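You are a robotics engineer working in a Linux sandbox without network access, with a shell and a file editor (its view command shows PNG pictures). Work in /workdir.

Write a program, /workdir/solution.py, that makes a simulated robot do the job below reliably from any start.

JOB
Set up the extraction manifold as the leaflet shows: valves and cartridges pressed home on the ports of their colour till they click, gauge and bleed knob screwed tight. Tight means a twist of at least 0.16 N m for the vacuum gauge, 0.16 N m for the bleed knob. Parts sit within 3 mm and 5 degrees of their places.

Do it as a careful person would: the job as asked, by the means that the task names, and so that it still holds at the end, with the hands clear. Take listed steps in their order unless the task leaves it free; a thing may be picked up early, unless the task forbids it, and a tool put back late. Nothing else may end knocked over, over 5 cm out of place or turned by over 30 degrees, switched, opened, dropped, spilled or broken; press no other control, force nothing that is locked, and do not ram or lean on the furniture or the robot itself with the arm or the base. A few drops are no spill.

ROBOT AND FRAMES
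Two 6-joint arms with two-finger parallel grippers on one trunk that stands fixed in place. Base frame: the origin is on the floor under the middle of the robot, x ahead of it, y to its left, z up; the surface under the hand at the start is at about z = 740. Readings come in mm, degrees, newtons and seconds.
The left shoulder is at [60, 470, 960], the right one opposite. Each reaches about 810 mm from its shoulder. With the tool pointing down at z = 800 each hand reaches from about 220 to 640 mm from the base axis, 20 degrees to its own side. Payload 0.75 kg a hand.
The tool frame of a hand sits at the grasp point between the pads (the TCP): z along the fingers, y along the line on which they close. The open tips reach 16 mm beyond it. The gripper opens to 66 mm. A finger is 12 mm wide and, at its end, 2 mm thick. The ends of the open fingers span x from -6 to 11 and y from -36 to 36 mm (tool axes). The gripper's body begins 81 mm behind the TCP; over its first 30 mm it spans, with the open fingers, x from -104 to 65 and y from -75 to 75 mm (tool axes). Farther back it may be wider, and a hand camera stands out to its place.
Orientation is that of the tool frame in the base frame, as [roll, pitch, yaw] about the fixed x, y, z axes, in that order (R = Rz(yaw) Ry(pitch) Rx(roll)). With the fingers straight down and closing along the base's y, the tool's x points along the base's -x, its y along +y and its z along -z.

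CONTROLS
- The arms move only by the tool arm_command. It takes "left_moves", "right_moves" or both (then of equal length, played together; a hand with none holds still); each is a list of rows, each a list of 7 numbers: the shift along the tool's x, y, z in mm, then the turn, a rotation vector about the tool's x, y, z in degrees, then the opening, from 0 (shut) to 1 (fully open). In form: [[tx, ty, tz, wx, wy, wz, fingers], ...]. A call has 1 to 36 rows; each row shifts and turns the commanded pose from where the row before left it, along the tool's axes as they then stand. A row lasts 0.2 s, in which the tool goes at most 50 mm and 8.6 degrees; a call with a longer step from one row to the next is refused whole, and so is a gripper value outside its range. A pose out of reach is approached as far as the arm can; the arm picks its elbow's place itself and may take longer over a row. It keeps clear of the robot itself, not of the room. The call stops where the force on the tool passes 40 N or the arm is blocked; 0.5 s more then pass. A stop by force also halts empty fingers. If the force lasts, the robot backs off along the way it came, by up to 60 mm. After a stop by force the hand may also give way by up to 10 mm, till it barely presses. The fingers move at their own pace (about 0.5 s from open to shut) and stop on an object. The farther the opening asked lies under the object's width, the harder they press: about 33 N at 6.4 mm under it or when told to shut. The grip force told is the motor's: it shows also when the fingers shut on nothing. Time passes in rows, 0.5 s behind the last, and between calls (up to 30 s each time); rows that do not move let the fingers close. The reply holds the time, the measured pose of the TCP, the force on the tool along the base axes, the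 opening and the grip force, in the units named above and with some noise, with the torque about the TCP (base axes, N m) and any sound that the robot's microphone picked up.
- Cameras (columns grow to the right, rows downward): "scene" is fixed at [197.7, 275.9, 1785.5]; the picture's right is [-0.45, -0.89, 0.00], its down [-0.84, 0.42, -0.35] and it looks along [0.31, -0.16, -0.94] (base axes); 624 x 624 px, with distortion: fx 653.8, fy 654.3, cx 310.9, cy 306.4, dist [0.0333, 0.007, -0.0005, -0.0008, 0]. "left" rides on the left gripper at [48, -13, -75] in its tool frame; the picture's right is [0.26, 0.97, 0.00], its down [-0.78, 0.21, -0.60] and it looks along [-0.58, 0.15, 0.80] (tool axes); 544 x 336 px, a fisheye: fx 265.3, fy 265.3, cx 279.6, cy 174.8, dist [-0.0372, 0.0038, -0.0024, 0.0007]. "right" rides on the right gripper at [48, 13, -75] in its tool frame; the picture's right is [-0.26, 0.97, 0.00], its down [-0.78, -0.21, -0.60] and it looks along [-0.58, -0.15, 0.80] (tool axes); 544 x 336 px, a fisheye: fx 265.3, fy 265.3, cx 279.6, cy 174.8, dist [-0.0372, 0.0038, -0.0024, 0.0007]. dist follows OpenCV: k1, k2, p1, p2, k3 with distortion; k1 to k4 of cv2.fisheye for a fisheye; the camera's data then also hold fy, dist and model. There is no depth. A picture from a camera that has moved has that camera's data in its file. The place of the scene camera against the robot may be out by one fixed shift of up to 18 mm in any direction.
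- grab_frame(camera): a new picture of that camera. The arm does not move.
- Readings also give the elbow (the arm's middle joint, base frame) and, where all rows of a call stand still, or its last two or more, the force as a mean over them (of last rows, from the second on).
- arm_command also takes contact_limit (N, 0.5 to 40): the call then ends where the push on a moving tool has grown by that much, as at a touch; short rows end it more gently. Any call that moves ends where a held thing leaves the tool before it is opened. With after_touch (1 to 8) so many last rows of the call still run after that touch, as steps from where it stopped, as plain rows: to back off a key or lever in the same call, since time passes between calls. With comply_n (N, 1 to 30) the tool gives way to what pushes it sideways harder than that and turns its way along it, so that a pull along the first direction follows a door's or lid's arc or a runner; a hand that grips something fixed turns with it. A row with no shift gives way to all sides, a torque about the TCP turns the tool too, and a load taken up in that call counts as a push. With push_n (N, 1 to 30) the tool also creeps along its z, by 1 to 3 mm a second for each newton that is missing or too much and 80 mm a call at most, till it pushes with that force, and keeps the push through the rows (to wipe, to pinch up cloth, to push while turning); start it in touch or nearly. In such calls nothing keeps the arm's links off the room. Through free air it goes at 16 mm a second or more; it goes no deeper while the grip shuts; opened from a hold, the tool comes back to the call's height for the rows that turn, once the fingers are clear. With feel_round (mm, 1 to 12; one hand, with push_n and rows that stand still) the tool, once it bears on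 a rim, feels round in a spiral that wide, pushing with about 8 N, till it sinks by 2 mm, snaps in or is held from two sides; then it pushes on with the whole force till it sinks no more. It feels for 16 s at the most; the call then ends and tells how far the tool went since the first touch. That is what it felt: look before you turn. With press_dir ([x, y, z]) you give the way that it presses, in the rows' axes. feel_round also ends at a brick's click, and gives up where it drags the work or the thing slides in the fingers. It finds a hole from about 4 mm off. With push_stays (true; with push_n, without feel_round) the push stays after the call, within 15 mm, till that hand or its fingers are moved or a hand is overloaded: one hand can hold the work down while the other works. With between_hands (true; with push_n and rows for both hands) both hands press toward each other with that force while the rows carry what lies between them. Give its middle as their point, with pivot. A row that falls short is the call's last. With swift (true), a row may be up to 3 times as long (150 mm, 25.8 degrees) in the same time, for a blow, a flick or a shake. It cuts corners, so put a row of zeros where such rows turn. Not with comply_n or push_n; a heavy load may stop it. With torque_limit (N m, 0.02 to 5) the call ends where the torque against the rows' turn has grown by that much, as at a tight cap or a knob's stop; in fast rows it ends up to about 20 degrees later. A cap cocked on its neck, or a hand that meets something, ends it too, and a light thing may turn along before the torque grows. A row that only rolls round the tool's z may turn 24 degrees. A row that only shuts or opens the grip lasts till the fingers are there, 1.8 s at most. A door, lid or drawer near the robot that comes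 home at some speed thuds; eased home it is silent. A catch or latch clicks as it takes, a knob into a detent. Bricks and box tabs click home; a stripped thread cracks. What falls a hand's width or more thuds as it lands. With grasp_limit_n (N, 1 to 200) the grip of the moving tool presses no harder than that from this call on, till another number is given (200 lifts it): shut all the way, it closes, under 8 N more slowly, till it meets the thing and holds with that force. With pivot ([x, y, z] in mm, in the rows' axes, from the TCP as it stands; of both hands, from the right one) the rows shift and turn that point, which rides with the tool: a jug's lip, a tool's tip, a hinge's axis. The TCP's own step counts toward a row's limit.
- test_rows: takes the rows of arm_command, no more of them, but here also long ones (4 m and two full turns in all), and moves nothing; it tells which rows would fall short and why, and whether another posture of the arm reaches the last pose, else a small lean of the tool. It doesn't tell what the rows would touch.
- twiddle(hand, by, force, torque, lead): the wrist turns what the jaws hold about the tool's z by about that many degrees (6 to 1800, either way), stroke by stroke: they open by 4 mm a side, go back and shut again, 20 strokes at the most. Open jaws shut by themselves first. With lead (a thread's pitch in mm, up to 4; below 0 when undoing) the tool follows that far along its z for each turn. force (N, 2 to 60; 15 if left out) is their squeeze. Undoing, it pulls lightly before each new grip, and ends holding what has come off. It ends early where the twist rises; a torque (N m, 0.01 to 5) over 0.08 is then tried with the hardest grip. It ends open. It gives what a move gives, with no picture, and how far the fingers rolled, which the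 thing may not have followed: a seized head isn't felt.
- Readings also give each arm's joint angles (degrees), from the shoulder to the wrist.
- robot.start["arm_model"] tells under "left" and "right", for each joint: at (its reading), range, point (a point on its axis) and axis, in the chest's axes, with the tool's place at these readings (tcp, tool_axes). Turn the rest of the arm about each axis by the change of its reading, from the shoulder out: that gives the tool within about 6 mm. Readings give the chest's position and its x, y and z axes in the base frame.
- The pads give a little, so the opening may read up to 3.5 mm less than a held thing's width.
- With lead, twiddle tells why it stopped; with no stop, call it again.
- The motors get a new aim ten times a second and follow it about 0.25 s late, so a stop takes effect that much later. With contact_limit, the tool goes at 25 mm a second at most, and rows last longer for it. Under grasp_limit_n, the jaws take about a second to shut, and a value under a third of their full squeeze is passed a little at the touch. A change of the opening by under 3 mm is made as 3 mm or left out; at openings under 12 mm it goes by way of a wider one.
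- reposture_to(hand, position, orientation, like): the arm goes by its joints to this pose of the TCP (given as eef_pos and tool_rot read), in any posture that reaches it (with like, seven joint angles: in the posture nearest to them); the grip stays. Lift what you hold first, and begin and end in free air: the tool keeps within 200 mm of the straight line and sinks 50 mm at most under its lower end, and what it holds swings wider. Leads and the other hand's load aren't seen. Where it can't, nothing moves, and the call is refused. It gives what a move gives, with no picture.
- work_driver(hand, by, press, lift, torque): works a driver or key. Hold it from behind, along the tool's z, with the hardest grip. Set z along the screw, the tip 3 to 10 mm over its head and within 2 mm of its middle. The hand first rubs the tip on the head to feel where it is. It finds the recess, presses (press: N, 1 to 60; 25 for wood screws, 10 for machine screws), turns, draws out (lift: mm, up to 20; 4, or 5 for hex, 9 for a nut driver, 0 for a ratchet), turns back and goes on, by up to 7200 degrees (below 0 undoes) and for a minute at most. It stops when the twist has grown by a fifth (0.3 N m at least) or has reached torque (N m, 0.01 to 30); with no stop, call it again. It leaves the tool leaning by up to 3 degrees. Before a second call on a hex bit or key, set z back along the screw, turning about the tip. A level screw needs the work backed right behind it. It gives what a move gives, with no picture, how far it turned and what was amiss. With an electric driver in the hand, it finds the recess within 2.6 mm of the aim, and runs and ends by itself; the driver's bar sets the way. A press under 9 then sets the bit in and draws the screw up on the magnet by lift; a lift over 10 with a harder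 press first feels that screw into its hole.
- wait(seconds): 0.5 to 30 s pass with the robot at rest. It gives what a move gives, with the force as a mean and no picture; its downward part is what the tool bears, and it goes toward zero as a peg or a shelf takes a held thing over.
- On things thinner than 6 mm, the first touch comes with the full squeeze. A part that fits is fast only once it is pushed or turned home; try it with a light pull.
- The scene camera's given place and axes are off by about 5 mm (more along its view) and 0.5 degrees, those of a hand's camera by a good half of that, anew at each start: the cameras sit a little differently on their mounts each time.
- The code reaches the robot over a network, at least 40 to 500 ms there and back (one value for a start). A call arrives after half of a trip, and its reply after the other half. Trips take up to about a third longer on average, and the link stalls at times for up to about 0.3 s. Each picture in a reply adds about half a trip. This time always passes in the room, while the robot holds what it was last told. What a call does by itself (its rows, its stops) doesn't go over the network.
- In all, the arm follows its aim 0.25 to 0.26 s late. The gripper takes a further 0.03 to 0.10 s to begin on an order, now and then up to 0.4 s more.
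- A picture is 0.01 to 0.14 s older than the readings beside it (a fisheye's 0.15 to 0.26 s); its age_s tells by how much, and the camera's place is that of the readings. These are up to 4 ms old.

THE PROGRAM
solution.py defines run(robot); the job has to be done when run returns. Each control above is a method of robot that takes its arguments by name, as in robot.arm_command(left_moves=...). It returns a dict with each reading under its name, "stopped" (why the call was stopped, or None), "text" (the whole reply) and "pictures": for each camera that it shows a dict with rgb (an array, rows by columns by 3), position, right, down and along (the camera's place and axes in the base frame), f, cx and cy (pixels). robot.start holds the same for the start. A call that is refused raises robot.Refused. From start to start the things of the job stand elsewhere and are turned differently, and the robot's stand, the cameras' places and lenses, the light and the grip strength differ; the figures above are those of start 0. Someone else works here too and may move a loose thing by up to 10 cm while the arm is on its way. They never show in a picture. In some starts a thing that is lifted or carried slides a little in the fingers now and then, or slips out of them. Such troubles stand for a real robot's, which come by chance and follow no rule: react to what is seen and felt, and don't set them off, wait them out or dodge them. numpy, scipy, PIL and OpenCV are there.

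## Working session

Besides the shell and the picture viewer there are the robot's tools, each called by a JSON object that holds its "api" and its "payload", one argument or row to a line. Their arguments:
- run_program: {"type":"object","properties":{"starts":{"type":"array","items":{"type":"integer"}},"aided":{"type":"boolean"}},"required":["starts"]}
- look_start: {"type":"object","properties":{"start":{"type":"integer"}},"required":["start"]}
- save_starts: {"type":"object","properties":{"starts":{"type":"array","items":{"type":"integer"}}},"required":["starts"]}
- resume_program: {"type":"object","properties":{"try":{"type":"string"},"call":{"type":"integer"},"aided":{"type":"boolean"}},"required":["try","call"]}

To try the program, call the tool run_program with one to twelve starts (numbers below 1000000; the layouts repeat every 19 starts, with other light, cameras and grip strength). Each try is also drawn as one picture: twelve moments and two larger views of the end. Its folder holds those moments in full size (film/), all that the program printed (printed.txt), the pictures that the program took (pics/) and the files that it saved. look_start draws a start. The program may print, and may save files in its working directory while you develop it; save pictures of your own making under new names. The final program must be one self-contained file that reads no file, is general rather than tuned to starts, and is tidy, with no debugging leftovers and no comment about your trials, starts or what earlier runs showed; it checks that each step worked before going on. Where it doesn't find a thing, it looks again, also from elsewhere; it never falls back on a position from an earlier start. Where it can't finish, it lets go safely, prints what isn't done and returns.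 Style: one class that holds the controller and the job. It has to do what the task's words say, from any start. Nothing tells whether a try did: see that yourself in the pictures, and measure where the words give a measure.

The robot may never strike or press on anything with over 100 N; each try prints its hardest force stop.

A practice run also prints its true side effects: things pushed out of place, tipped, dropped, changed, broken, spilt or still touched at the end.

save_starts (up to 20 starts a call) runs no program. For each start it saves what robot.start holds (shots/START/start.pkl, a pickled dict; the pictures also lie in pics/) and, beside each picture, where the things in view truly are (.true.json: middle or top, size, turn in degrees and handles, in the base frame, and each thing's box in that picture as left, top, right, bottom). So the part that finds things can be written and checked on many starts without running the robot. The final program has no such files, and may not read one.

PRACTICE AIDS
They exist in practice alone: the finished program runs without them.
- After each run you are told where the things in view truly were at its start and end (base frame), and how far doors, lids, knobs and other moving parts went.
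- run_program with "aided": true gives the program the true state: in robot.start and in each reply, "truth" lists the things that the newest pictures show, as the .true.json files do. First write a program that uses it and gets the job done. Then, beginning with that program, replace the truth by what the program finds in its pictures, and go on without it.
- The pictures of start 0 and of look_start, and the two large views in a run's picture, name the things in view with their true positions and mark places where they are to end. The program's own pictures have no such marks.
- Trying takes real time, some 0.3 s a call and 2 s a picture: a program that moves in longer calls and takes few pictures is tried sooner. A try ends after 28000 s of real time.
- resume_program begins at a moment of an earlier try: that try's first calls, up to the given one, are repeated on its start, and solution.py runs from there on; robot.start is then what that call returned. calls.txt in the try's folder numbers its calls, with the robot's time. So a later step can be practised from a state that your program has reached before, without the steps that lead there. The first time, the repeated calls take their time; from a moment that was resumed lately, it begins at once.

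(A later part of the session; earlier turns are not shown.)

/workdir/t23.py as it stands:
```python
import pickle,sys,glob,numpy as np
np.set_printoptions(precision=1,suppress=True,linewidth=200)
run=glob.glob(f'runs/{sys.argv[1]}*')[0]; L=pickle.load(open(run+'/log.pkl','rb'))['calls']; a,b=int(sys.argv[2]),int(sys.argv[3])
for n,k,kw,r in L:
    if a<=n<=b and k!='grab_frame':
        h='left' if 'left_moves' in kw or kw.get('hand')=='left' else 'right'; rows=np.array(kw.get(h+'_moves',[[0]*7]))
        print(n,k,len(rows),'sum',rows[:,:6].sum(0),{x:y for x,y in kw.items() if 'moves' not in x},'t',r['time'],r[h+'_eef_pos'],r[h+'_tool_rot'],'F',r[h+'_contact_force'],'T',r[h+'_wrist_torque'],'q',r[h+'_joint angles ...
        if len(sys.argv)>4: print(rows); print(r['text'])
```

```bash
cd /workdir && grep -v '^$' runs/030_start0/printed.txt | cut -c1-170 | awk 'NR<60 || !/right tank/' | head -150
```

```text
plan gauge {'at': 25.0, 'width': 44.0, 'weight': 0.6, 'lean': 32.0, 'spare': 9.0, 'hover': 14.0, 'entry': 1.4, 'push': 5.0, 'from': 70.0, 'to': 40.0, 'score': 10.5}
  [296] right tank: ok 0.99/147/s2 [-1.   1.2  0.3] [0.1 0.  0.2] 
  [298] right tank: ok 0.94/109/s1 [0.5 0.  0.2] [ 0.  -0.1  0. ] 
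  [300] right tank: ok 0.86/96/s3 [-0.2  0.1  1.1] [0.  0.  0.1] 
  [302] right gauge: ok 1.00/50/s1 [-0.8 -1.2 -0.2] [-0.1  0.  -0. ] 
  [304] right gauge: ok 1.00/50/s1 [ 0.3 -0.3  0.5] [-0.   0.   0.1] 
  [306] right gauge: ok 1.00/50/s2 [-0.5  0.  -0. ] [-0.  -0.1 -0.1] 
  [308] right gauge: ok 0.64/32/s1 [-0.3 -0.   0.1] [-0. -0. -0.] 
  [313] right gauge: ok 0.70/31/s2 0.68/30/s2 [-0.7  0.1 -0. ] [-0.1 -0.3 -0. ] true [611.0, -227.0, 757.0] yaw -79.0 tilt 0 z [740.0, 773.0] est-true [ 2.8  3.5 -0.7]
  [315] right gauge: ok 0.84/37/s0 0.84/37/s0 [-0.1 -0.1  0.1] [-0. -0. -0.] true [611.0, -228.0, 775.0] yaw -79.0 tilt 0 z [758.0, 791.0] est-true [ 1.8  4.2 -0.6]
  [317] right gauge: ok 0.70/31/s0 0.70/31/s0 [-0.1 -0.   0. ] [ 0.  0. -0.] true [556.0, -83.0, 891.0] yaw -110.0 tilt 0 z [874.0, 907.0] est-true [ 1.3  4.6 -0.4]
  [317] right tank: ok 0.91/170/s1 [-0.8  0.2 -0.3] [0.  0.  0.2] 
  [319] right gauge: ok 0.80/35/s0 0.80/35/s0 [-0. -0.  0.] [-0.  0. -0.] true [570.0, -72.0, 830.0] yaw -109.0 tilt 0 z [814.0, 847.0] est-true [1.  4.  0.7]
  [319] right tank: ok 0.84/86/s1 [-0.5 -0.1  0.2] [ 0.  -0.   0.1] 
  [321] right gauge: ok 0.82/36/s0 0.82/36/s0 [-0.1 -0.   0. ] [-0.  0. -0.] true [567.0, -75.0, 819.0] yaw -109.0 tilt 0 z [803.0, 836.0] est-true [1.1 4.1 0.7]
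  [321] right tank: ok 0.83/59/s0 [ 0.1 -0.2 -0. ] [-0. -0. -0.] 
  [329] right gauge: ok 0.77/34/s0 0.77/34/s0 [-0. -0.  0.] [-0.1  0.   0. ] true [567.0, -74.0, 813.0] yaw -109.0 tilt 1 z [796.0, 830.0] est-true [0.7 3.5 0.9]
  [329] right tank: ok 0.85/46/s0 [-0.  -0.1  0.1] [ 0. -0. -0.] 
gauge arc 40 30 85
  [333] right tank: ok 0.76/34/s0 [ 0.2 -0.1  0.3] [-0.   0.1 -0.1] 
  [333] right gauge: ok 0.74/37/s14 [-0.4  0.5 -3.6] [ 0.1 -0.5 -0.1] 
0 [144.5  31.3  52.9] true [567.0, -74.0, 810.0] yaw -109.0 tilt 0 z [793.0, 826.0] est-true [ 0.6  4.  -0. ]
[334] stroke: t=783.1 pinch [568.5 -69.3 819.7] miss [ 1.3  0.2 -1.2] F [1.9, 2.4, -3.6] T [0.08, 0.06, 0.05] gap 42.8 8.4
[335] stroke: t=789.7 pinch [569.1 -69.1 819.5] miss [ 0.7  0.  -1. ] F [2.5, 3.5, 0.1] T [-0.09, 0.3, -0.14] gap 43.5 8.7
[336] stroke: t=796.3 pinch [568.9 -69.3 818.5] miss [0.9 0.2 0. ] F [-3.2, -1.8, -3.8] T [0.27, -0.21, 0.1] gap 42.8 7.5
[337] stroke: t=803.1 pinch [569.9 -68.8 818.9] miss [-0.1 -0.2 -0.4] F [-3.3, -1.5, 0.6] T [-0.02, 0.27, -0.06] gap 43.5 8.8
  [338] right tank: ok 0.89/31/s0 [ 0.1 -0.1  0.1] [-0.  -0.  -0.1] 
  [338] right gauge: ok 0.75/33/s0 [ 0.   0.1 -0.5] [ 0.   0.1 -0. ] 
4 [144.5  31.4  52.2] true [567.0, -74.0, 809.0] yaw 30.0 tilt 0 z [792.0, 826.0] est-true [0.7 4.  0.4]
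[339] stroke: t=810.2 pinch [569.7 -68.5 817.3] miss [ 0.  -0.6  0.6] F [-0.1, 1.0, 0.5] T [-0.1, 0.29, -0.11] gap 42.8 7.5
[340] stroke: t=816.8 pinch [568.6 -69.4 818.5] miss [ 1.1  0.4 -0.6] F [-1.6, -1.6, -3.0] T [0.26, -0.18, 0.07] gap 43.3 7.5
[341] stroke: t=823.0 pinch [569.3 -69.  818.4] miss [ 0.5 -0.1 -0.5] F [-8.2, -6.4, -4.1] T [0.23, -0.17, 0.06] gap 42.8 7.4
[342] stroke: t=830.2 pinch [569.2 -69.1 817. ] miss [0.6 0.  0.9] F [-4.6, -2.2, -1.5] T [0.41, -0.07, 0.08] gap 43.5 8.9
  [343] right tank: ok 0.85/29/s0 [ 0.1 -0.1  0. ] [-0. -0. -0.] 
  [343] right gauge: ok 0.75/33/s1 [-0.   0.1 -0.9] [0. 0. 0.] 
8 [144.4  31.4  51.3] true [567.0, -74.0, 808.0] yaw 164.0 tilt 0 z [792.0, 825.0] est-true [0.7 4.1 0.4]
[344] stroke: t=838.1 pinch [570.2 -68.3 815.9] miss [-0.5 -0.8  1.1] F [2.6, 4.0, -0.8] T [0.03, 0.26, -0.01] gap 42.8 6.0
[345] stroke: t=845.4 pinch [569.9 -68.6 818.5] miss [-0.2 -0.5 -1.6] F [-0.7, 1.2, -1.8] T [0.11, 0.18, 0.0] gap 43.3 8.2
[346] stroke: t=852.0 pinch [568.8 -69.1 817.4] miss [ 0.9  0.  -0.5] F [-1.0, 0.8, -3.1] T [0.0, 0.0, -0.01] gap 42.8 6.3
[347] stroke: t=859.5 pinch [568.9 -69.1 816.9] miss [0.8 0.  0.1] F [-5.5, -4.5, -1.4] T [0.32, -0.11, 0.11] gap 43.5 8.3
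  [348] right tank: ok 0.94/29/s0 [0.1 0.  0.2] [ 0.  0. -0.] 
  [348] right gauge: ok 0.70/31/s1 [-0.1  0.1 -0.7] [ 0.  0. -0.] 
12 [144.3  31.4  50.6] true [567.0, -74.0, 808.0] yaw -58.0 tilt 0 z [791.0, 824.0] est-true [ 0.7  4.1 -0.3]
[349] stroke: t=867.4 pinch [570.3 -68.7 817.6] miss [-0.6 -0.4 -1.4] F [-5.1, -2.7, -0.2] T [0.25, -0.2, 0.05] gap 43.0 5.0
[350] stroke: t=874.4 pinch [568.9 -68.9 815.6] miss [ 0.8 -0.1  0.6] F [-1.8, 2.3, 0.2] T [0.04, 0.26, -0.08] gap 43.5 8.2
[351] stroke: t=881.0 pinch [569.4 -69.  816.6] miss [ 0.3 -0.1 -0.4] F [-4.3, -2.7, 0.7] T [0.03, -0.07, 0.0] gap 43.3 7.7
[352] stroke: t=888.2 pinch [569.  -69.2 816.2] miss [0.7 0.2 0.1] F [0.0, 0.9, -2.7] T [-0.03, 0.15, -0.01] gap 43.0 6.3
  [353] right tank: ok 0.94/29/s0 [ 0.  -0.2 -0.1] [ 0. -0. -0.] 
  [353] right gauge: ok 0.77/34/s1 [-0.   0.1 -0.9] [-0.  0.  0.] 
16 [144.3  31.4  49.8] true [567.0, -74.0, 807.0] yaw 85.0 tilt 0 z [791.0, 824.0] est-true [ 0.7  4.2 -0.1]
[354] stroke: t=894.9 pinch [569.2 -68.9 815.9] miss [ 0.5 -0.2 -0.5] F [4.5, 6.3, -1.9] T [-0.07, 0.37, -0.06] gap 43.3 8.6
[355] stroke: t=902.3 pinch [569.6 -68.6 815.9] miss [ 0.1 -0.5 -0.4] F [1.3, 3.5, -0.1] T [-0.15, 0.32, -0.07] gap 43.0 6.6
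[356] stroke: t=908.5 pinch [568.8 -69.3 815.4] miss [0.8 0.2 0.1] F [-7.9, -4.3, -0.5] T [0.27, -0.09, 0.14] gap 42.8 9.0
[357] stroke: t=915.9 pinch [569.3 -69.  814.7] miss [ 0.4 -0.1  0.7] F [-6.9, -4.1, -2.2] T [0.22, -0.16, 0.18] gap 43.0 6.8
  [358] right tank: ok 0.97/30/s0 [0.  0.  0.2] [ 0.  0. -0.] 
  [358] right gauge: ok 0.75/33/s0 [ 0.   0.  -0.3] [ 0.  0. -0.] 
20 [144.3  31.4  49.4] true [567.0, -74.0, 807.0] yaw -92.0 tilt 0 z [790.0, 823.0] est-true [ 0.7  4.2 -0.4]
[359] stroke: t=924.1 pinch [569.1 -69.  815. ] miss [ 0.6 -0.1  0.1] F [-5.2, -2.6, -0.1] T [0.09, -0.07, 0.09] gap 43.5 6.2
[360] stroke: t=931.5 pinch [569.3 -68.9 814.4] miss [ 0.4 -0.2  0.7] F [2.0, 4.2, -1.0] T [-0.01, 0.21, 0.09] gap 43.5 6.5
[361] stroke: t=938.3 pinch [570.  -68.3 814.7] miss [-0.4 -0.8  0.4] F [0.8, 3.3, -0.8] T [-0.23, 0.1, -0.21] gap 43.5 6.5
[362] stroke: t=945.1 pinch [569.6 -68.6 814.9] miss [ 0.1 -0.5  0.1] F [-3.4, -0.7, -2.1] T [0.17, -0.12, 0.16] gap 43.5 7.1
  [363] right gauge: ok 0.77/34/s0 [ 0.  0. -0.] [ 0.  0. -0.] 
24 [144.2  31.4  49.3] true [568.0, -74.0, 807.0] yaw -109.0 tilt 0 z [790.0, 823.0] est-true [-0.3  4.2 -0.5]
[364] stroke: t=952.6 pinch [568.  -69.7 816. ] miss [ 1.7  0.6 -1. ] F [-4.4, -1.0, -0.6] T [0.14, 0.03, 0.1] gap 43.5 7.2
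[365] stroke: t=959.2 pinch [570.  -68.5 815. ] miss [-0.3 -0.6  0. ] F [-7.9, -2.6, -0.7] T [0.2, -0.11, 0.1] gap 43.5 6.9
[366] stroke: t=966.2 pinch [568.5 -69.6 815.9] miss [ 1.2  0.5 -0.9] F [-3.0, 0.7, -2.8] T [0.01, 0.15, 0.04] gap 43.7 5.6
[367] stroke: t=972.8 pinch [568.6 -69.4 814.4] miss [1.1 0.3 0.6] F [-8.1, -5.1, -1.6] T [0.19, -0.2, 0.1] gap 43.5 6.8
  [368] right gauge: ok 0.74/34/s0 [ 0.1 -0.   0.3] [0. 0. 0.] 
28 [144.2  31.5  49.5] true [568.0, -74.0, 807.0] yaw -109.0 tilt 0 z [790.0, 823.0] est-true [-0.3  4.2 -0.3]
[369] stroke: t=980.9 pinch [567.6 -70.1 815.6] miss [ 2.1  1.  -0.5] F [-1.7, 2.0, -2.8] T [-0.16, 0.01, -0.07] gap 43.5 6.7
[370] stroke: t=988.1 pinch [569.4 -68.9 815.1] miss [ 0.3 -0.1  0.1] F [-7.1, -2.7, -3.3] T [0.11, -0.23, 0.07] gap 43.5 6.5
[371] stroke: t=995.3 pinch [570.3 -68.6 815.6] miss [-0.7 -0.5 -0.4] F [-2.7, 0.4, 0.3] T [0.24, -0.12, 0.12] gap 43.5 6.4
[372] stroke: t=1001.7 pinch [568.6 -69.6 815.3] miss [ 1.   0.5 -0.2] F [-6.8, -2.8, -1.6] T [0.14, -0.2, 0.12] gap 43.5 6.7
  [373] right gauge: ok 0.74/34/s0 [ 0.2 -0.  -0.1] [ 0.  0. -0.] 
32 [144.2  31.5  49.4] true [568.0, -74.0, 807.0] yaw -109.0 tilt 0 z [790.0, 823.0] est-true [-0.2  4.2 -0.5]
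[374] stroke: t=1009.6 pinch [568.9 -69.1 815.1] miss [ 0.7 -0.  -0.1] F [-2.9, 1.2, -3.2] T [0.09, -0.14, 0.14] gap 43.5 5.2
[375] stroke: t=1017.1 pinch [568.9 -69.  815.3] miss [ 0.7 -0.1 -0.3] F [0.7, 6.2, -1.9] T [-0.14, 0.37, -0.03] gap 43.5 6.2
[376] stroke: t=1024.1 pinch [570.9 -68.2 816.3] miss [-1.3 -0.9 -1.3] F [-6.7, -3.4, -2.7] T [0.28, -0.08, 0.1] gap 43.5 6.1
[377] stroke: t=1031.1 pinch [569.1 -69.4 815.5] miss [ 0.6  0.3 -0.4] F [-6.6, -2.8, -4.5] T [0.23, -0.17, 0.09] gap 43.5 6.1
  [378] right gauge: ok 0.70/32/s0 [0.1 0.  0. ] [0. 0. 0.] 
36 [144.2  31.5  49.4] true [569.0, -74.0, 807.0] yaw -109.0 tilt 0 z [790.0, 823.0] est-true [-1.2  4.2 -0.5]
[379] stroke: t=1039.0 pinch [569.6 -68.7 816.8] miss [ 0.1 -0.4 -1.7] F [-1.8, 2.0, 0.3] T [0.02, 0.07, 0.06] gap 43.5 5.3
[380] stroke: t=1045.6 pinch [569.2 -69.2 814.3] miss [0.4 0.1 0.8] F [-8.4, -2.7, 0.4] T [0.3, -0.16, 0.12] gap 43.5 6.4
[381] stroke: t=1052.7 pinch [569.4 -69.  815.8] miss [ 0.3 -0.1 -0.7] F [-5.8, -1.8, 1.0] T [-0.04, -0.12, -0.01] gap 43.5 5.6
[382] stroke: t=1059.3 pinch [569.4 -69.1 814.9] miss [ 0.3 -0.   0.1] F [-5.8, -1.8, 0.1] T [0.21, -0.14, 0.16] gap 43.5 7.4
  [383] right gauge: ok 0.70/31/s0 [ 0.1 -0.  -0. ] [0. 0. 0.] 
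40 [144.2  31.6  49.4] true [569.0, -74.0, 807.0] yaw -109.0 tilt 0 z [790.0, 823.0] est-true [-1.1  4.2 -0.5]
[384] stroke: t=1067.2 pinch [569.1 -69.  814.5] miss [ 0.5 -0.1  0.5] F [-6.5, -2.7, -2.2] T [0.03, -0.23, 0.02] gap 43.5 7.5
[385] stroke: t=1074.8 pinch [569.8 -68.7 814.8] miss [-0.1 -0.4  0.2] F [-4.5, 0.0, -0.4] T [0.09, -0.04, 0.15] gap 43.5 6.5
[386] stroke: t=1081.8 pinch [568.4 -69.8 815.2] miss [ 1.3  0.7 -0.2] F [-5.5, -1.0, -0.9] T [-0.07, 0.02, -0.03] gap 43.5 6.6
[387] stroke: t=1089.2 pinch [570.  -68.9 815.9] miss [-0.3 -0.2 -0.9] F [2.5, 5.4, -0.6] T [-0.01, 0.04, 0.07] gap 43.5 6.2
  [388] right gauge: ok 0.80/35/s0 [ 0.1  0.  -0.1] [0. 0. 0.] 
44 [144.2  31.6  49.3] true [569.0, -74.0, 807.0] yaw -109.0 tilt 0 z [790.0, 823.0] est-true [-1.1  4.2 -0.6]
[389] stroke: t=1096.8 pinch [568.6 -69.6 814.5] miss [1.  0.5 0.5] F [-5.3, -1.4, -2.3] T [-0.02, -0.12, -0.03] gap 43.5 6.6
[390] stroke: t=1104.2 pinch [570.6 -68.6 815.5] miss [-0.9 -0.5 -0.5] F [-5.2, -0.2, -3.0] T [0.01, 0.06, 0.06] gap 43.7 6.6
[391] stroke: t=1111.2 pinch [569.8 -69.1 814.9] miss [-0.2 -0.   0. ] F [-0.8, 4.2, -0.9] T [-0.19, 0.29, -0.07] gap 43.5 6.3
[392] stroke: t=1117.8 pinch [569.5 -69.4 815.2] miss [ 0.2  0.3 -0.2] F [-0.3, 4.4, -0.5] T [0.01, -0.03, 0.15] gap 43.5 7.2
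  [393] right gauge: ok 0.67/31/s0 [ 0.1 -0.1  0.1] [0. 0. 0.] 
48 [144.2  31.6  49.4] true [570.0, -74.0, 807.0] yaw -108.0 tilt 0 z [790.0, 823.0] est-true [-2.   4.2 -0.4]
[394] stroke: t=1125.8 pinch [569.9 -69.1 815.3] miss [-0.2  0.  -0.2] F [-0.8, 2.6, -0.6] T [-0.02, 0.12, 0.08] gap 43.5 6.7
[395] stroke: t=1132.4 pinch [569.9 -69.2 815.2] miss [-0.2  0.1 -0.2] F [-5.3, -0.1, -0.3] T [-0.21, 0.06, -0.12] gap 43.5 6.9
[396] stroke: t=1139.0 pinch [568.7 -69.8 815.3] miss [ 1.   0.7 -0.2] F [-4.3, -1.2, -0.9] T [-0.12, 0.0, -0.05] gap 43.5 7.5
[397] stroke: t=1146.0 pinch [569.8 -69.2 815.3] miss [-0.1  0.  -0.2] F [6.8, 10.2, -2.2] T [-0.24, 0.09, -0.1] gap 43.5 5.6
  [398] right gauge: ok 0.75/33/s0 [ 0.2 -0.   0.1] [0. 0. 0.] 
52 [144.2  31.7  49.5] true [570.0, -74.0, 807.0] yaw -108.0 tilt 0 z [790.0, 823.0] est-true [-2.   4.2 -0.3]
[399] stroke: t=1154.0 pinch [568.5 -69.8 815.5] miss [ 1.2  0.7 -0.3] F [-5.5, -0.6, -1.2] T [-0.13, -0.01, -0.07] gap 43.5 7.2
[400] stroke: t=1160.6 pinch [569.5 -69.4 816.1] miss [ 0.2  0.3 -0.9] F [-2.6, 0.8, -1.9] T [0.23, -0.01, 0.2] gap 43.5 7.7
[401] stroke: t=1167.0 pinch [569.7 -69.2 815.2] miss [-0.1  0.1 -0. ] F [1.2, 6.8, 1.2] T [-0.14, 0.29, -0.04] gap 43.5 7.6
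[402] stroke: t=1174.0 pinch [569.2 -69.6 816.4] miss [ 0.5  0.5 -1.2] F [-2.0, 3.0, -1.6] T [-0.02, 0.12, 0.08] gap 43.5 7.2
  [403] right gauge: ok 0.71/32/s0 [ 0.1 -0.   0.1] [0. 0. 0.] 
56 [144.2  31.7  49.6] true [570.0, -74.0, 807.0] yaw -108.0 tilt 0 z [790.0, 823.0] est-true [-1.9  4.1 -0.2]
[404] stroke: t=1180.7 pinch [569.4 -69.5 814.9] miss [0.3 0.4 0.4] F [-7.8, -2.3, 0.0] T [0.2, 0.0, 0.1] gap 43.5 7.2
[405] stroke: t=1188.1 pinch [570.2 -69.  814.6] miss [-0.5 -0.1  0.6] F [-0.2, 3.7, -1.0] T [0.0, 0.03, 0.05] gap 43.5 6.4
[406] stroke: t=1195.5 pinch [568.4 -70.2 815.2] miss [1.3 1.  0.1] F [-6.5, -1.6, 0.8] T [-0.15, 0.04, -0.04] gap 43.5 5.3
[407] stroke: t=1202.5 pinch [570.6 -68.8 815.5] miss [-0.9 -0.3 -0.3] F [0.1, 4.7, 0.7] T [-0.31, 0.17, -0.03] gap 43.5 7.0
  [408] right gauge: ok 0.73/32/s0 [ 0.2 -0.1  0.1] [0. 0. 0.] 
60 [144.2  31.8  49.7] true [570.0, -74.0, 807.0] yaw -108.0 tilt 0 z [790.0, 823.0] est-true [-1.9  4.1 -0.2]
[409] stroke: t=1210.1 pinch [571.  -68.4 815.4] miss [-1.3 -0.7 -0.1] F [-2.5, 2.8, -0.4] T [0.06, 0.11, 0.05] gap 43.7 5.9
[410] stroke: t=1216.7 pinch [569.2 -69.5 815.7] miss [ 0.5  0.4 -0.3] F [-3.4, 0.9, -1.3] T [-0.16, 0.03, -0.07] gap 43.5 5.4
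[411] stroke: t=1223.3 pinch [570.4 -69.  814.8] miss [-0.7 -0.1  0.6] F [0.5, 3.9, 0.2] T [-0.16, 0.07, -0.08] gap 43.5 6.7
[412] stroke: t=1230.7 pinch [569.1 -69.6 816.2] miss [ 0.6  0.5 -0.8] F [-3.9, 0.9, 0.7] T [0.07, 0.02, 0.08] gap 43.7 7.2
  [413] right gauge: ok 0.71/32/s0 [ 0.2 -0.   0.1] [0. 0. 0.] 
64 [144.2  31.8  49.7] true [570.0, -74.0, 807.0] yaw -108.0 tilt 0 z [790.0, 823.0] est-true [-1.8  4.1 -0.1]
[414] stroke: t=1237.4 pinch [569.4 -69.6 815.2] miss [0.3 0.4 0.2] F [-1.3, 2.0, -1.0] T [0.09, 0.07, 0.12] gap 43.5 7.3
[415] stroke: t=1244.0 pinch [571.2 -68.5 814.8] miss [-1.5 -0.7  0.6] F [-4.3, -0.9, -1.6] T [0.0, -0.13, 0.02] gap 43.5 6.4
[416] stroke: t=1251.0 pinch [570.  -69.1 816.1] miss [-0.3 -0.  -0.7] F [-7.5, -2.2, -2.0] T [0.13, -0.19, 0.03] gap 43.5 6.7
[417] stroke: t=1258.2 pinch [569.3 -69.6 814.8] miss [0.4 0.4 0.6] F [-5.0, 0.2, 0.3] T [0.01, -0.06, -0.05] gap 43.5 6.1
  [418] right gauge: ok 0.76/35/s0 [ 0.2 -0.  -0.2] [0. 0. 0.] 
68 [144.2  31.9  49.5] true [570.0, -74.0, 807.0] yaw -108.0 tilt 0 z [790.0, 823.0] est-true [-1.8  4.1 -0.3]
[419] stroke: t=1266.2 pinch [568.9 -69.8 815.8] miss [ 0.8  0.6 -0.7] F [-3.9, -0.6, -3.3] T [0.06, -0.06, 0.2] gap 43.5 6.4
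[420] stroke: t=1273.6 pinch [569.9 -68.9 816.1] miss [-0.2 -0.3 -0.9] F [-1.8, 4.1, -0.1] T [-0.07, 0.32, -0.03] gap 43.5 6.4
== MARK snug call 420 t=1273.6
[422] final None 30: t=1284.3 pinch [572.1 -67.9 816.6] miss None F [-1.1, 1.2, -0.2] T [0.08, 0.01, 0.29] gap 43.0 15.9
  [423] right gauge: ok 0.76/32/s0 [ 0.1  0.  -0. ] [0. 0. 0.] 
0 [144.2  31.9  49.5] true [570.0, -74.0, 807.0] yaw -108.0 tilt 0 z [790.0, 823.0] est-true [-1.7  4.1 -0.3]
[425] final None 30: t=1293.8 pinch [570.8 -68.8 815.8] miss None F [-3.9, -1.3, 0.2] T [0.08, -0.15, 0.21] gap 43.0 15.4
  [426] right gauge: ok 0.68/30/s0 [ 0.2 -0.   0.1] [0. 0. 0.] 
1 [144.2  32.   49.5] true [570.0, -74.0, 807.0] yaw -108.0 tilt 0 z [790.0, 823.0] est-true [-1.6  4.1 -0.3]
   [428] t=1300.9 stopped=stopped in row 4 (right hand): the torque grew by the amount asked; the commanded pose is now the measured one []
[428] final stopped in row 4 (right hand): the torque grew by the amount asked; the commanded pose is now the measured one 76: t=1300.9 pinch [570.8 -70.3 815.5] miss Non
  [429] right gauge: ok 0.84/38/s2 [ 0.9  0.2 -0.3] [ 0.1  0.1 -0. ] 
2 [144.   32.5  49.4] true [570.0, -74.0, 807.0] yaw -108.0 tilt 0 z [790.0, 823.0] est-true [-1.   4.5 -0.4]
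   [431] t=1309.6 stopped=stopped in row 11 (right hand): the held thing left the tool; the commanded pose is now the measured one []
[431] final stopped in row 11 (right hand): the held thing left the tool; the commanded pose is now the measured one 50: t=1309.6 pinch [572.6 -63.1 831.6] miss None F [-
  [432] right gauge: ok 0.88/36/s1 [ 0.4 -0.   0.1] [-0.   0.   0.1] 
3 [144.1  32.6  49.4] true [570.0, -74.0, 807.0] yaw -108.0 tilt 0 z [790.0, 823.0] est-true [-0.9  4.3 -0.4]
   [434] t=1318.1 stopped=stopped in row 10 (right hand): the held thing left the tool; the commanded pose is now the measured one []
[434] final stopped in row 10 (right hand): the held thing left the tool; the commanded pose is now the measured one 50: t=1318.1 pinch [573.  -64.4 831. ] miss None F [-
  [435] right gauge: ok 0.83/35/s1 [0.2 0.  0.1] [-0.  0.  0.] 
4 [144.1  32.5  49.4] true [570.0, -74.0, 807.0] yaw -108.0 tilt 0 z [790.0, 823.0] est-true [-0.9  4.3 -0.4]
```

```bash
cd /workdir && python3 t23.py 030 424 437 | cut -c1-290; grep -v '^$' runs/030_start0/printed.txt | grep -E 'final' | cut -c1-20,100-260 | tail -9
```

```text
424 arm_command 15 sum [  2.1  -1.   -1.7 -36.3   1.3 -42.8] {'grasp_limit_n': 15.454545454545455} t 1289.5 [568.5, -80.4, 824.2] [178.4, 38.9, -95.8] F [7.9, 2.1, 3.0] T [-0.05, 0.41, 0.41] q [27.8, 56.3, 0.0, 52.5, 40.4, 56.1, -75.7] 42.6 None
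425 arm_command 18 sum [-2.9 -0.4  3.4 36.9 -0.5 42.4] {'torque_limit': 0.22} t 1293.8 [568.9, -75.2, 824.2] [-178.8, 39.5, -150.0] F [-3.9, -1.3, 0.2] T [0.08, -0.15, 0.21] q [40.2, 46.1, 0.0, 73.2, -19.9, 23.1, 26.3] 43.0 None
427 arm_command 15 sum [  1.4  -1.   -1.6 -36.3   1.2 -42.9] {'grasp_limit_n': 15.454545454545455} t 1299.0 [568.2, -79.3, 823.7] [178.4, 39.0, -96.1] F [-8.5, -4.3, 0.7] T [0.08, -0.18, -0.18] q [27.9, 56.4, 0.0, 52.6, 40.6, 55.7, -75.7] 42.6 None
428 arm_command 18 sum [-2.7 -0.7  3.  36.8 -0.5 42.3] {'torque_limit': 0.22} t 1300.9 [567.5, -75.8, 823.7] [179.9, 39.0, -103.6] F [-3.7, -0.7, -2.2] T [0.05, -0.14, -0.28] q [29.6, 52.4, 0.0, 60.6, 40.0, 45.7, -70.0] 43.0 stopped in row 4 (right hand): the torque grew by the amount aske
430 arm_command 9 sum [-12.6  -4.6 -11.2  -5.2  -0.8  -7. ] {'grasp_limit_n': 15.454545454545455} t 1304.8 [568.7, -75.1, 834.9] [179.7, 39.4, -94.0] F [-3.7, -1.8, -1.1] T [0.02, -0.22, -0.14] q [28.2, 55.9, 0.0, 51.5, 40.2, 56.6, -75.9] 42.6 None
431 arm_command 18 sum [ 2.7  0.   4.6 36.6 -0.1 43. ] {'torque_limit': 0.22} t 1309.6 [569.3, -69.4, 838.8] [179.6, 40.6, -130.3] F [-0.7, -0.4, -0.9] T [0.07, -0.19, -0.06] q [35.2, 45.4, 0.0, 72.0, 23.6, 25.0, -32.8] 0.0 stopped in row 11 (right hand): the held thing left the tool; the 
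433 arm_command 12 sum [  0.9  -6.2  -3.2 -22.2   1.  -27.7] {'grasp_limit_n': 15.454545454545455} t 1314.1 [568.7, -74.1, 835.1] [179.3, 39.4, -94.5] F [4.5, 1.9, 2.3] T [-0.11, 0.29, 0.21] q [28.3, 56.1, 0.0, 51.0, 40.0, 56.9, -75.2] 42.6 None
434 arm_command 18 sum [ 3.  -0.1  4.4 36.6 -0.1 42.7] {'torque_limit': 0.22} t 1318.1 [569.7, -70.6, 838.4] [179.9, 40.4, -130.0] F [-1.0, -0.5, -1.0] T [0.02, -0.06, -0.03] q [35.1, 45.3, 0.0, 72.0, 23.5, 25.2, -33.0] 0.0 stopped in row 10 (right hand): the held thing left the tool; the 
436 arm_command 12 sum [ -0.2  -5.1  -3.  -22.4   0.8 -27.6] {'grasp_limit_n': 15.454545454545455} t 1322.6 [568.6, -74.9, 836.0] [179.7, 39.5, -94.1] F [0.9, -0.2, 1.3] T [-0.06, 0.11, 0.15] q [28.2, 55.8, 0.0, 51.4, 40.2, 56.8, -75.8] 42.4 None
437 arm_command 18 sum [ 2.1 -0.5  4.  36.6 -0.1 42.8] {'torque_limit': 0.22} t 1325.8 [567.9, -68.8, 838.7] [179.4, 40.3, -121.2] F [2.5, 1.2, 0.5] T [-0.02, 0.12, 0.07] q [33.2, 46.7, 0.0, 69.2, 33.6, 31.4, -49.7] 15.8 stopped in row 8 (right hand): the held thing left the tool; the comm
[431] final stopped  the measured one 50: t=1309.6 pinch [572.6 -63.1 831.6] miss None F [-0.7, -0.4, -0.9] T [0.07, -0.19, -0.06] gap 0.0 6.3
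[434] final stopped  the measured one 50: t=1318.1 pinch [573.  -64.4 831. ] miss None F [-1.0, -0.5, -1.0] T [0.02, -0.06, -0.03] gap 0.0 1.0
[437] final stopped the measured one 59: t=1325.8 pinch [570.8 -62.9 830.9] miss None F [2.5, 1.2, 0.5] T [-0.02, 0.12, 0.07] gap 15.8 0.1
[440] final stopped the measured one 56: t=1333.6 pinch [572.4 -63.7 831.1] miss None F [0.8, 0.1, 0.0] T [0.03, 0.12, 0.02] gap 13.2 0.1
[443] final stopped  the measured one 52: t=1342.7 pinch [571.1 -63.2 831.2] miss None F [-1.8, 0.2, -0.4] T [0.03, -0.23, -0.07] gap 0.0 23.3
[446] final stopped  the measured one 52: t=1352.1 pinch [572.6 -63.7 831.2] miss None F [-0.6, -0.6, -0.4] T [0.02, 0.04, -0.01] gap 8.6 0.0
[449] final stopped  the measured one 52: t=1360.3 pinch [572.9 -63.  831.1] miss None F [-4.7, -1.5, 0.1] T [0.02, -0.24, -0.09] gap 15.1 0.1
[452] final stopped the measured one 54: t=1369.1 pinch [572.9 -64.6 831. ] miss None F [3.7, 2.5, 0.2] T [-0.06, 0.24, 0.11] gap 2.3 0.1
[455] final stopped the measured one 59: t=1378.2 pinch [572.  -63.6 830.9] miss None F [1.3, 1.7, 0.0] T [-0.04, 0.04, 0.04] gap 0.0 26.2
```

```bash
cd /workdir && cat > t30.py <<'E'
import pickle,sys,glob,numpy as np
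from scipy.spatial.transform import Rotation as R
for run,a,b in (('013',165,260),('014',190,291),('030',334,428)):
    L=pickle.load(open(glob.glob(f'runs/{run}*')[0]+'/log.pkl','rb'))['calls']; out=[]
    for n,k,kw,r in L:
        if a<=n<=b and k=='arm_command' and r['right_grasp_force']>3:
            M=R.from_euler('xyz',r['right_tool_rot'],degrees=True).as_matrix(); T=np.array(r['right_wrist_torque'])
            out.append(f"{n}:{r['right_grasp_force']:.0f}/{T@M[:,2]/M[2,2]:.2f}")
    print(run,' '.join(out))
print(r.keys()); print(r['text'])
E
python3 t30.py
```

```text
013 165:10/-0.01 166:10/-0.02 170:9/0.09 171:10/0.04 175:10/-0.10 176:10/0.03 182:10/-0.07 183:10/-0.01 188:10/-0.03 189:10/0.01 195:10/-0.01 196:10/-0.06 202:10/-0.09 203:10/0.07 207:10/-0.05 208:9/-0.06 214:10/-0.01 215:10/-0.13 221:9/0.01 222:10/-0.08 228:10/-0.05 229:9/-0.05 235:10/-0.01 236:9/-0.04 242:10/0.04 243:10/0.02 248:10/-0.06 249:10/0.01
014 252:10/-0.05 253:10/-0.04 254:10/-0.05 256:10/-0.06 257:10/0.08 258:9/-0.06 260:10/-0.06 261:10/0.00 262:10/0.06 264:10/-0.01 265:10/-0.06 266:10/0.08 268:10/0.04 269:10/0.07 270:11/0.04 272:10/0.10 273:11/0.06 274:11/0.12 276:11/0.18 277:11/0.09 278:11/0.15 280:11/0.10 281:11/0.13 282:11/0.05 284:16/0.17 286:19/0.31 288:22/0.27 290:34/0.40
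030 334:8/-0.03 335:9/-0.19 336:8/-0.01 337:9/-0.15 339:8/-0.15 340:8/-0.05 341:7/-0.04 342:9/-0.19 344:6/-0.13 345:8/-0.15 346:6/-0.01 347:8/-0.08 349:5/-0.05 350:8/-0.21 351:8/0.01 352:6/-0.05 354:9/-0.15 355:7/-0.09 356:9/-0.02 357:7/0.08 359:6/0.05 360:6/0.02 361:6/-0.08 362:7/0.09 364:7/-0.01 365:7/-0.00 366:6/-0.02 367:7/0.04 369:7/0.04 370:6/0.08 371:6/-0.01 372:7/0.10 374:5/0.13 375:6/-0.07 376:6/-0.07 377:6/-0.01 379:5/0.02 380:6/-0.03 381:6/0.07 382:7/0.06 384:8/0.09 385:6/0.10 386:7/0.01 387:6/0.06 389:7/0.03 390:7/0.03 391:6/-0.04 392:7/0.15 394:7/0.05 395:7/0.01 396:8/0.04 397:6/0.04 399:7/0.03 400:8/0.04 401:8/-0.05 402:7/0.05 404:7/-0.04 405:6/0.04 406:5/0.05 407:7/0.13 409:6/-0.03 410:5/0.03 411:7/0.01 412:7/0.02 414:7/0.03 415:6/0.07 416:7/0.01 417:6/-0.03 419:6/0.18 420:6/-0.10 421:16/-0.00 422:16/0.23 424:16/0.08 425:15/0.21 427:16/-0.04 428:17/-0.18
dict_keys(['stopped', 'text', 'time', 'left_eef_pos', 'left_tool_rot', 'left_contact_force', 'left_wrist_torque', 'left_finger_gap', 'left_grasp_force', 'left_joint angles', 'left_elbow', 'right_eef_pos', 'right_tool_rot', 'right_contact_force', 'right_wrist_torque', 'right_finger_gap', 'right_grasp_force', 'right_joint angles', 'right_elbow', "right joints allow a turn about the tool's z of", 'chest position', 'chest axes', 'truth'])
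time: 1386.0
left_eef_pos: [131.6, 656.1, 1026.1]
left_tool_rot: [-179.1, -0.5, -109.0]
left_contact_force: [-0.6, -0.2, 0.7]
left_wrist_torque: [-0.02, 0.02, 0.02]
left_finger_gap: 65.9
left_grasp_force: 0.1
left_joint angles: [-69.9, -29.9, 0.0, 124.5, 0.9, 85.9, 1.0]
left_elbow: [26.0, 378.0, 1249.8]
right_eef_pos: [566.2, -75.9, 946.3]
right_tool_rot: [-179.7, 41.6, -120.8]
right_contact_force: [3.1, 1.4, -0.6]
right_wrist_torque: [-0.09, 0.09, 0.05]
right_finger_gap: 65.9
right_grasp_force: 0.0
right_joint angles: [32.7, 36.9, 0.0, 66.4, 26.3, 41.3, -40.9]
right_elbow: [251.9, -347.1, 1164.0]
right joints allow a turn about the tool's z of: [210.0, -130.0]
chest position: [0.0, 0.1, 960.0]
chest axes: [[1.0, 0.0, 0.0], [0.0, 1.0, 0.0], [0.0, 0.0, 1.0]]
```

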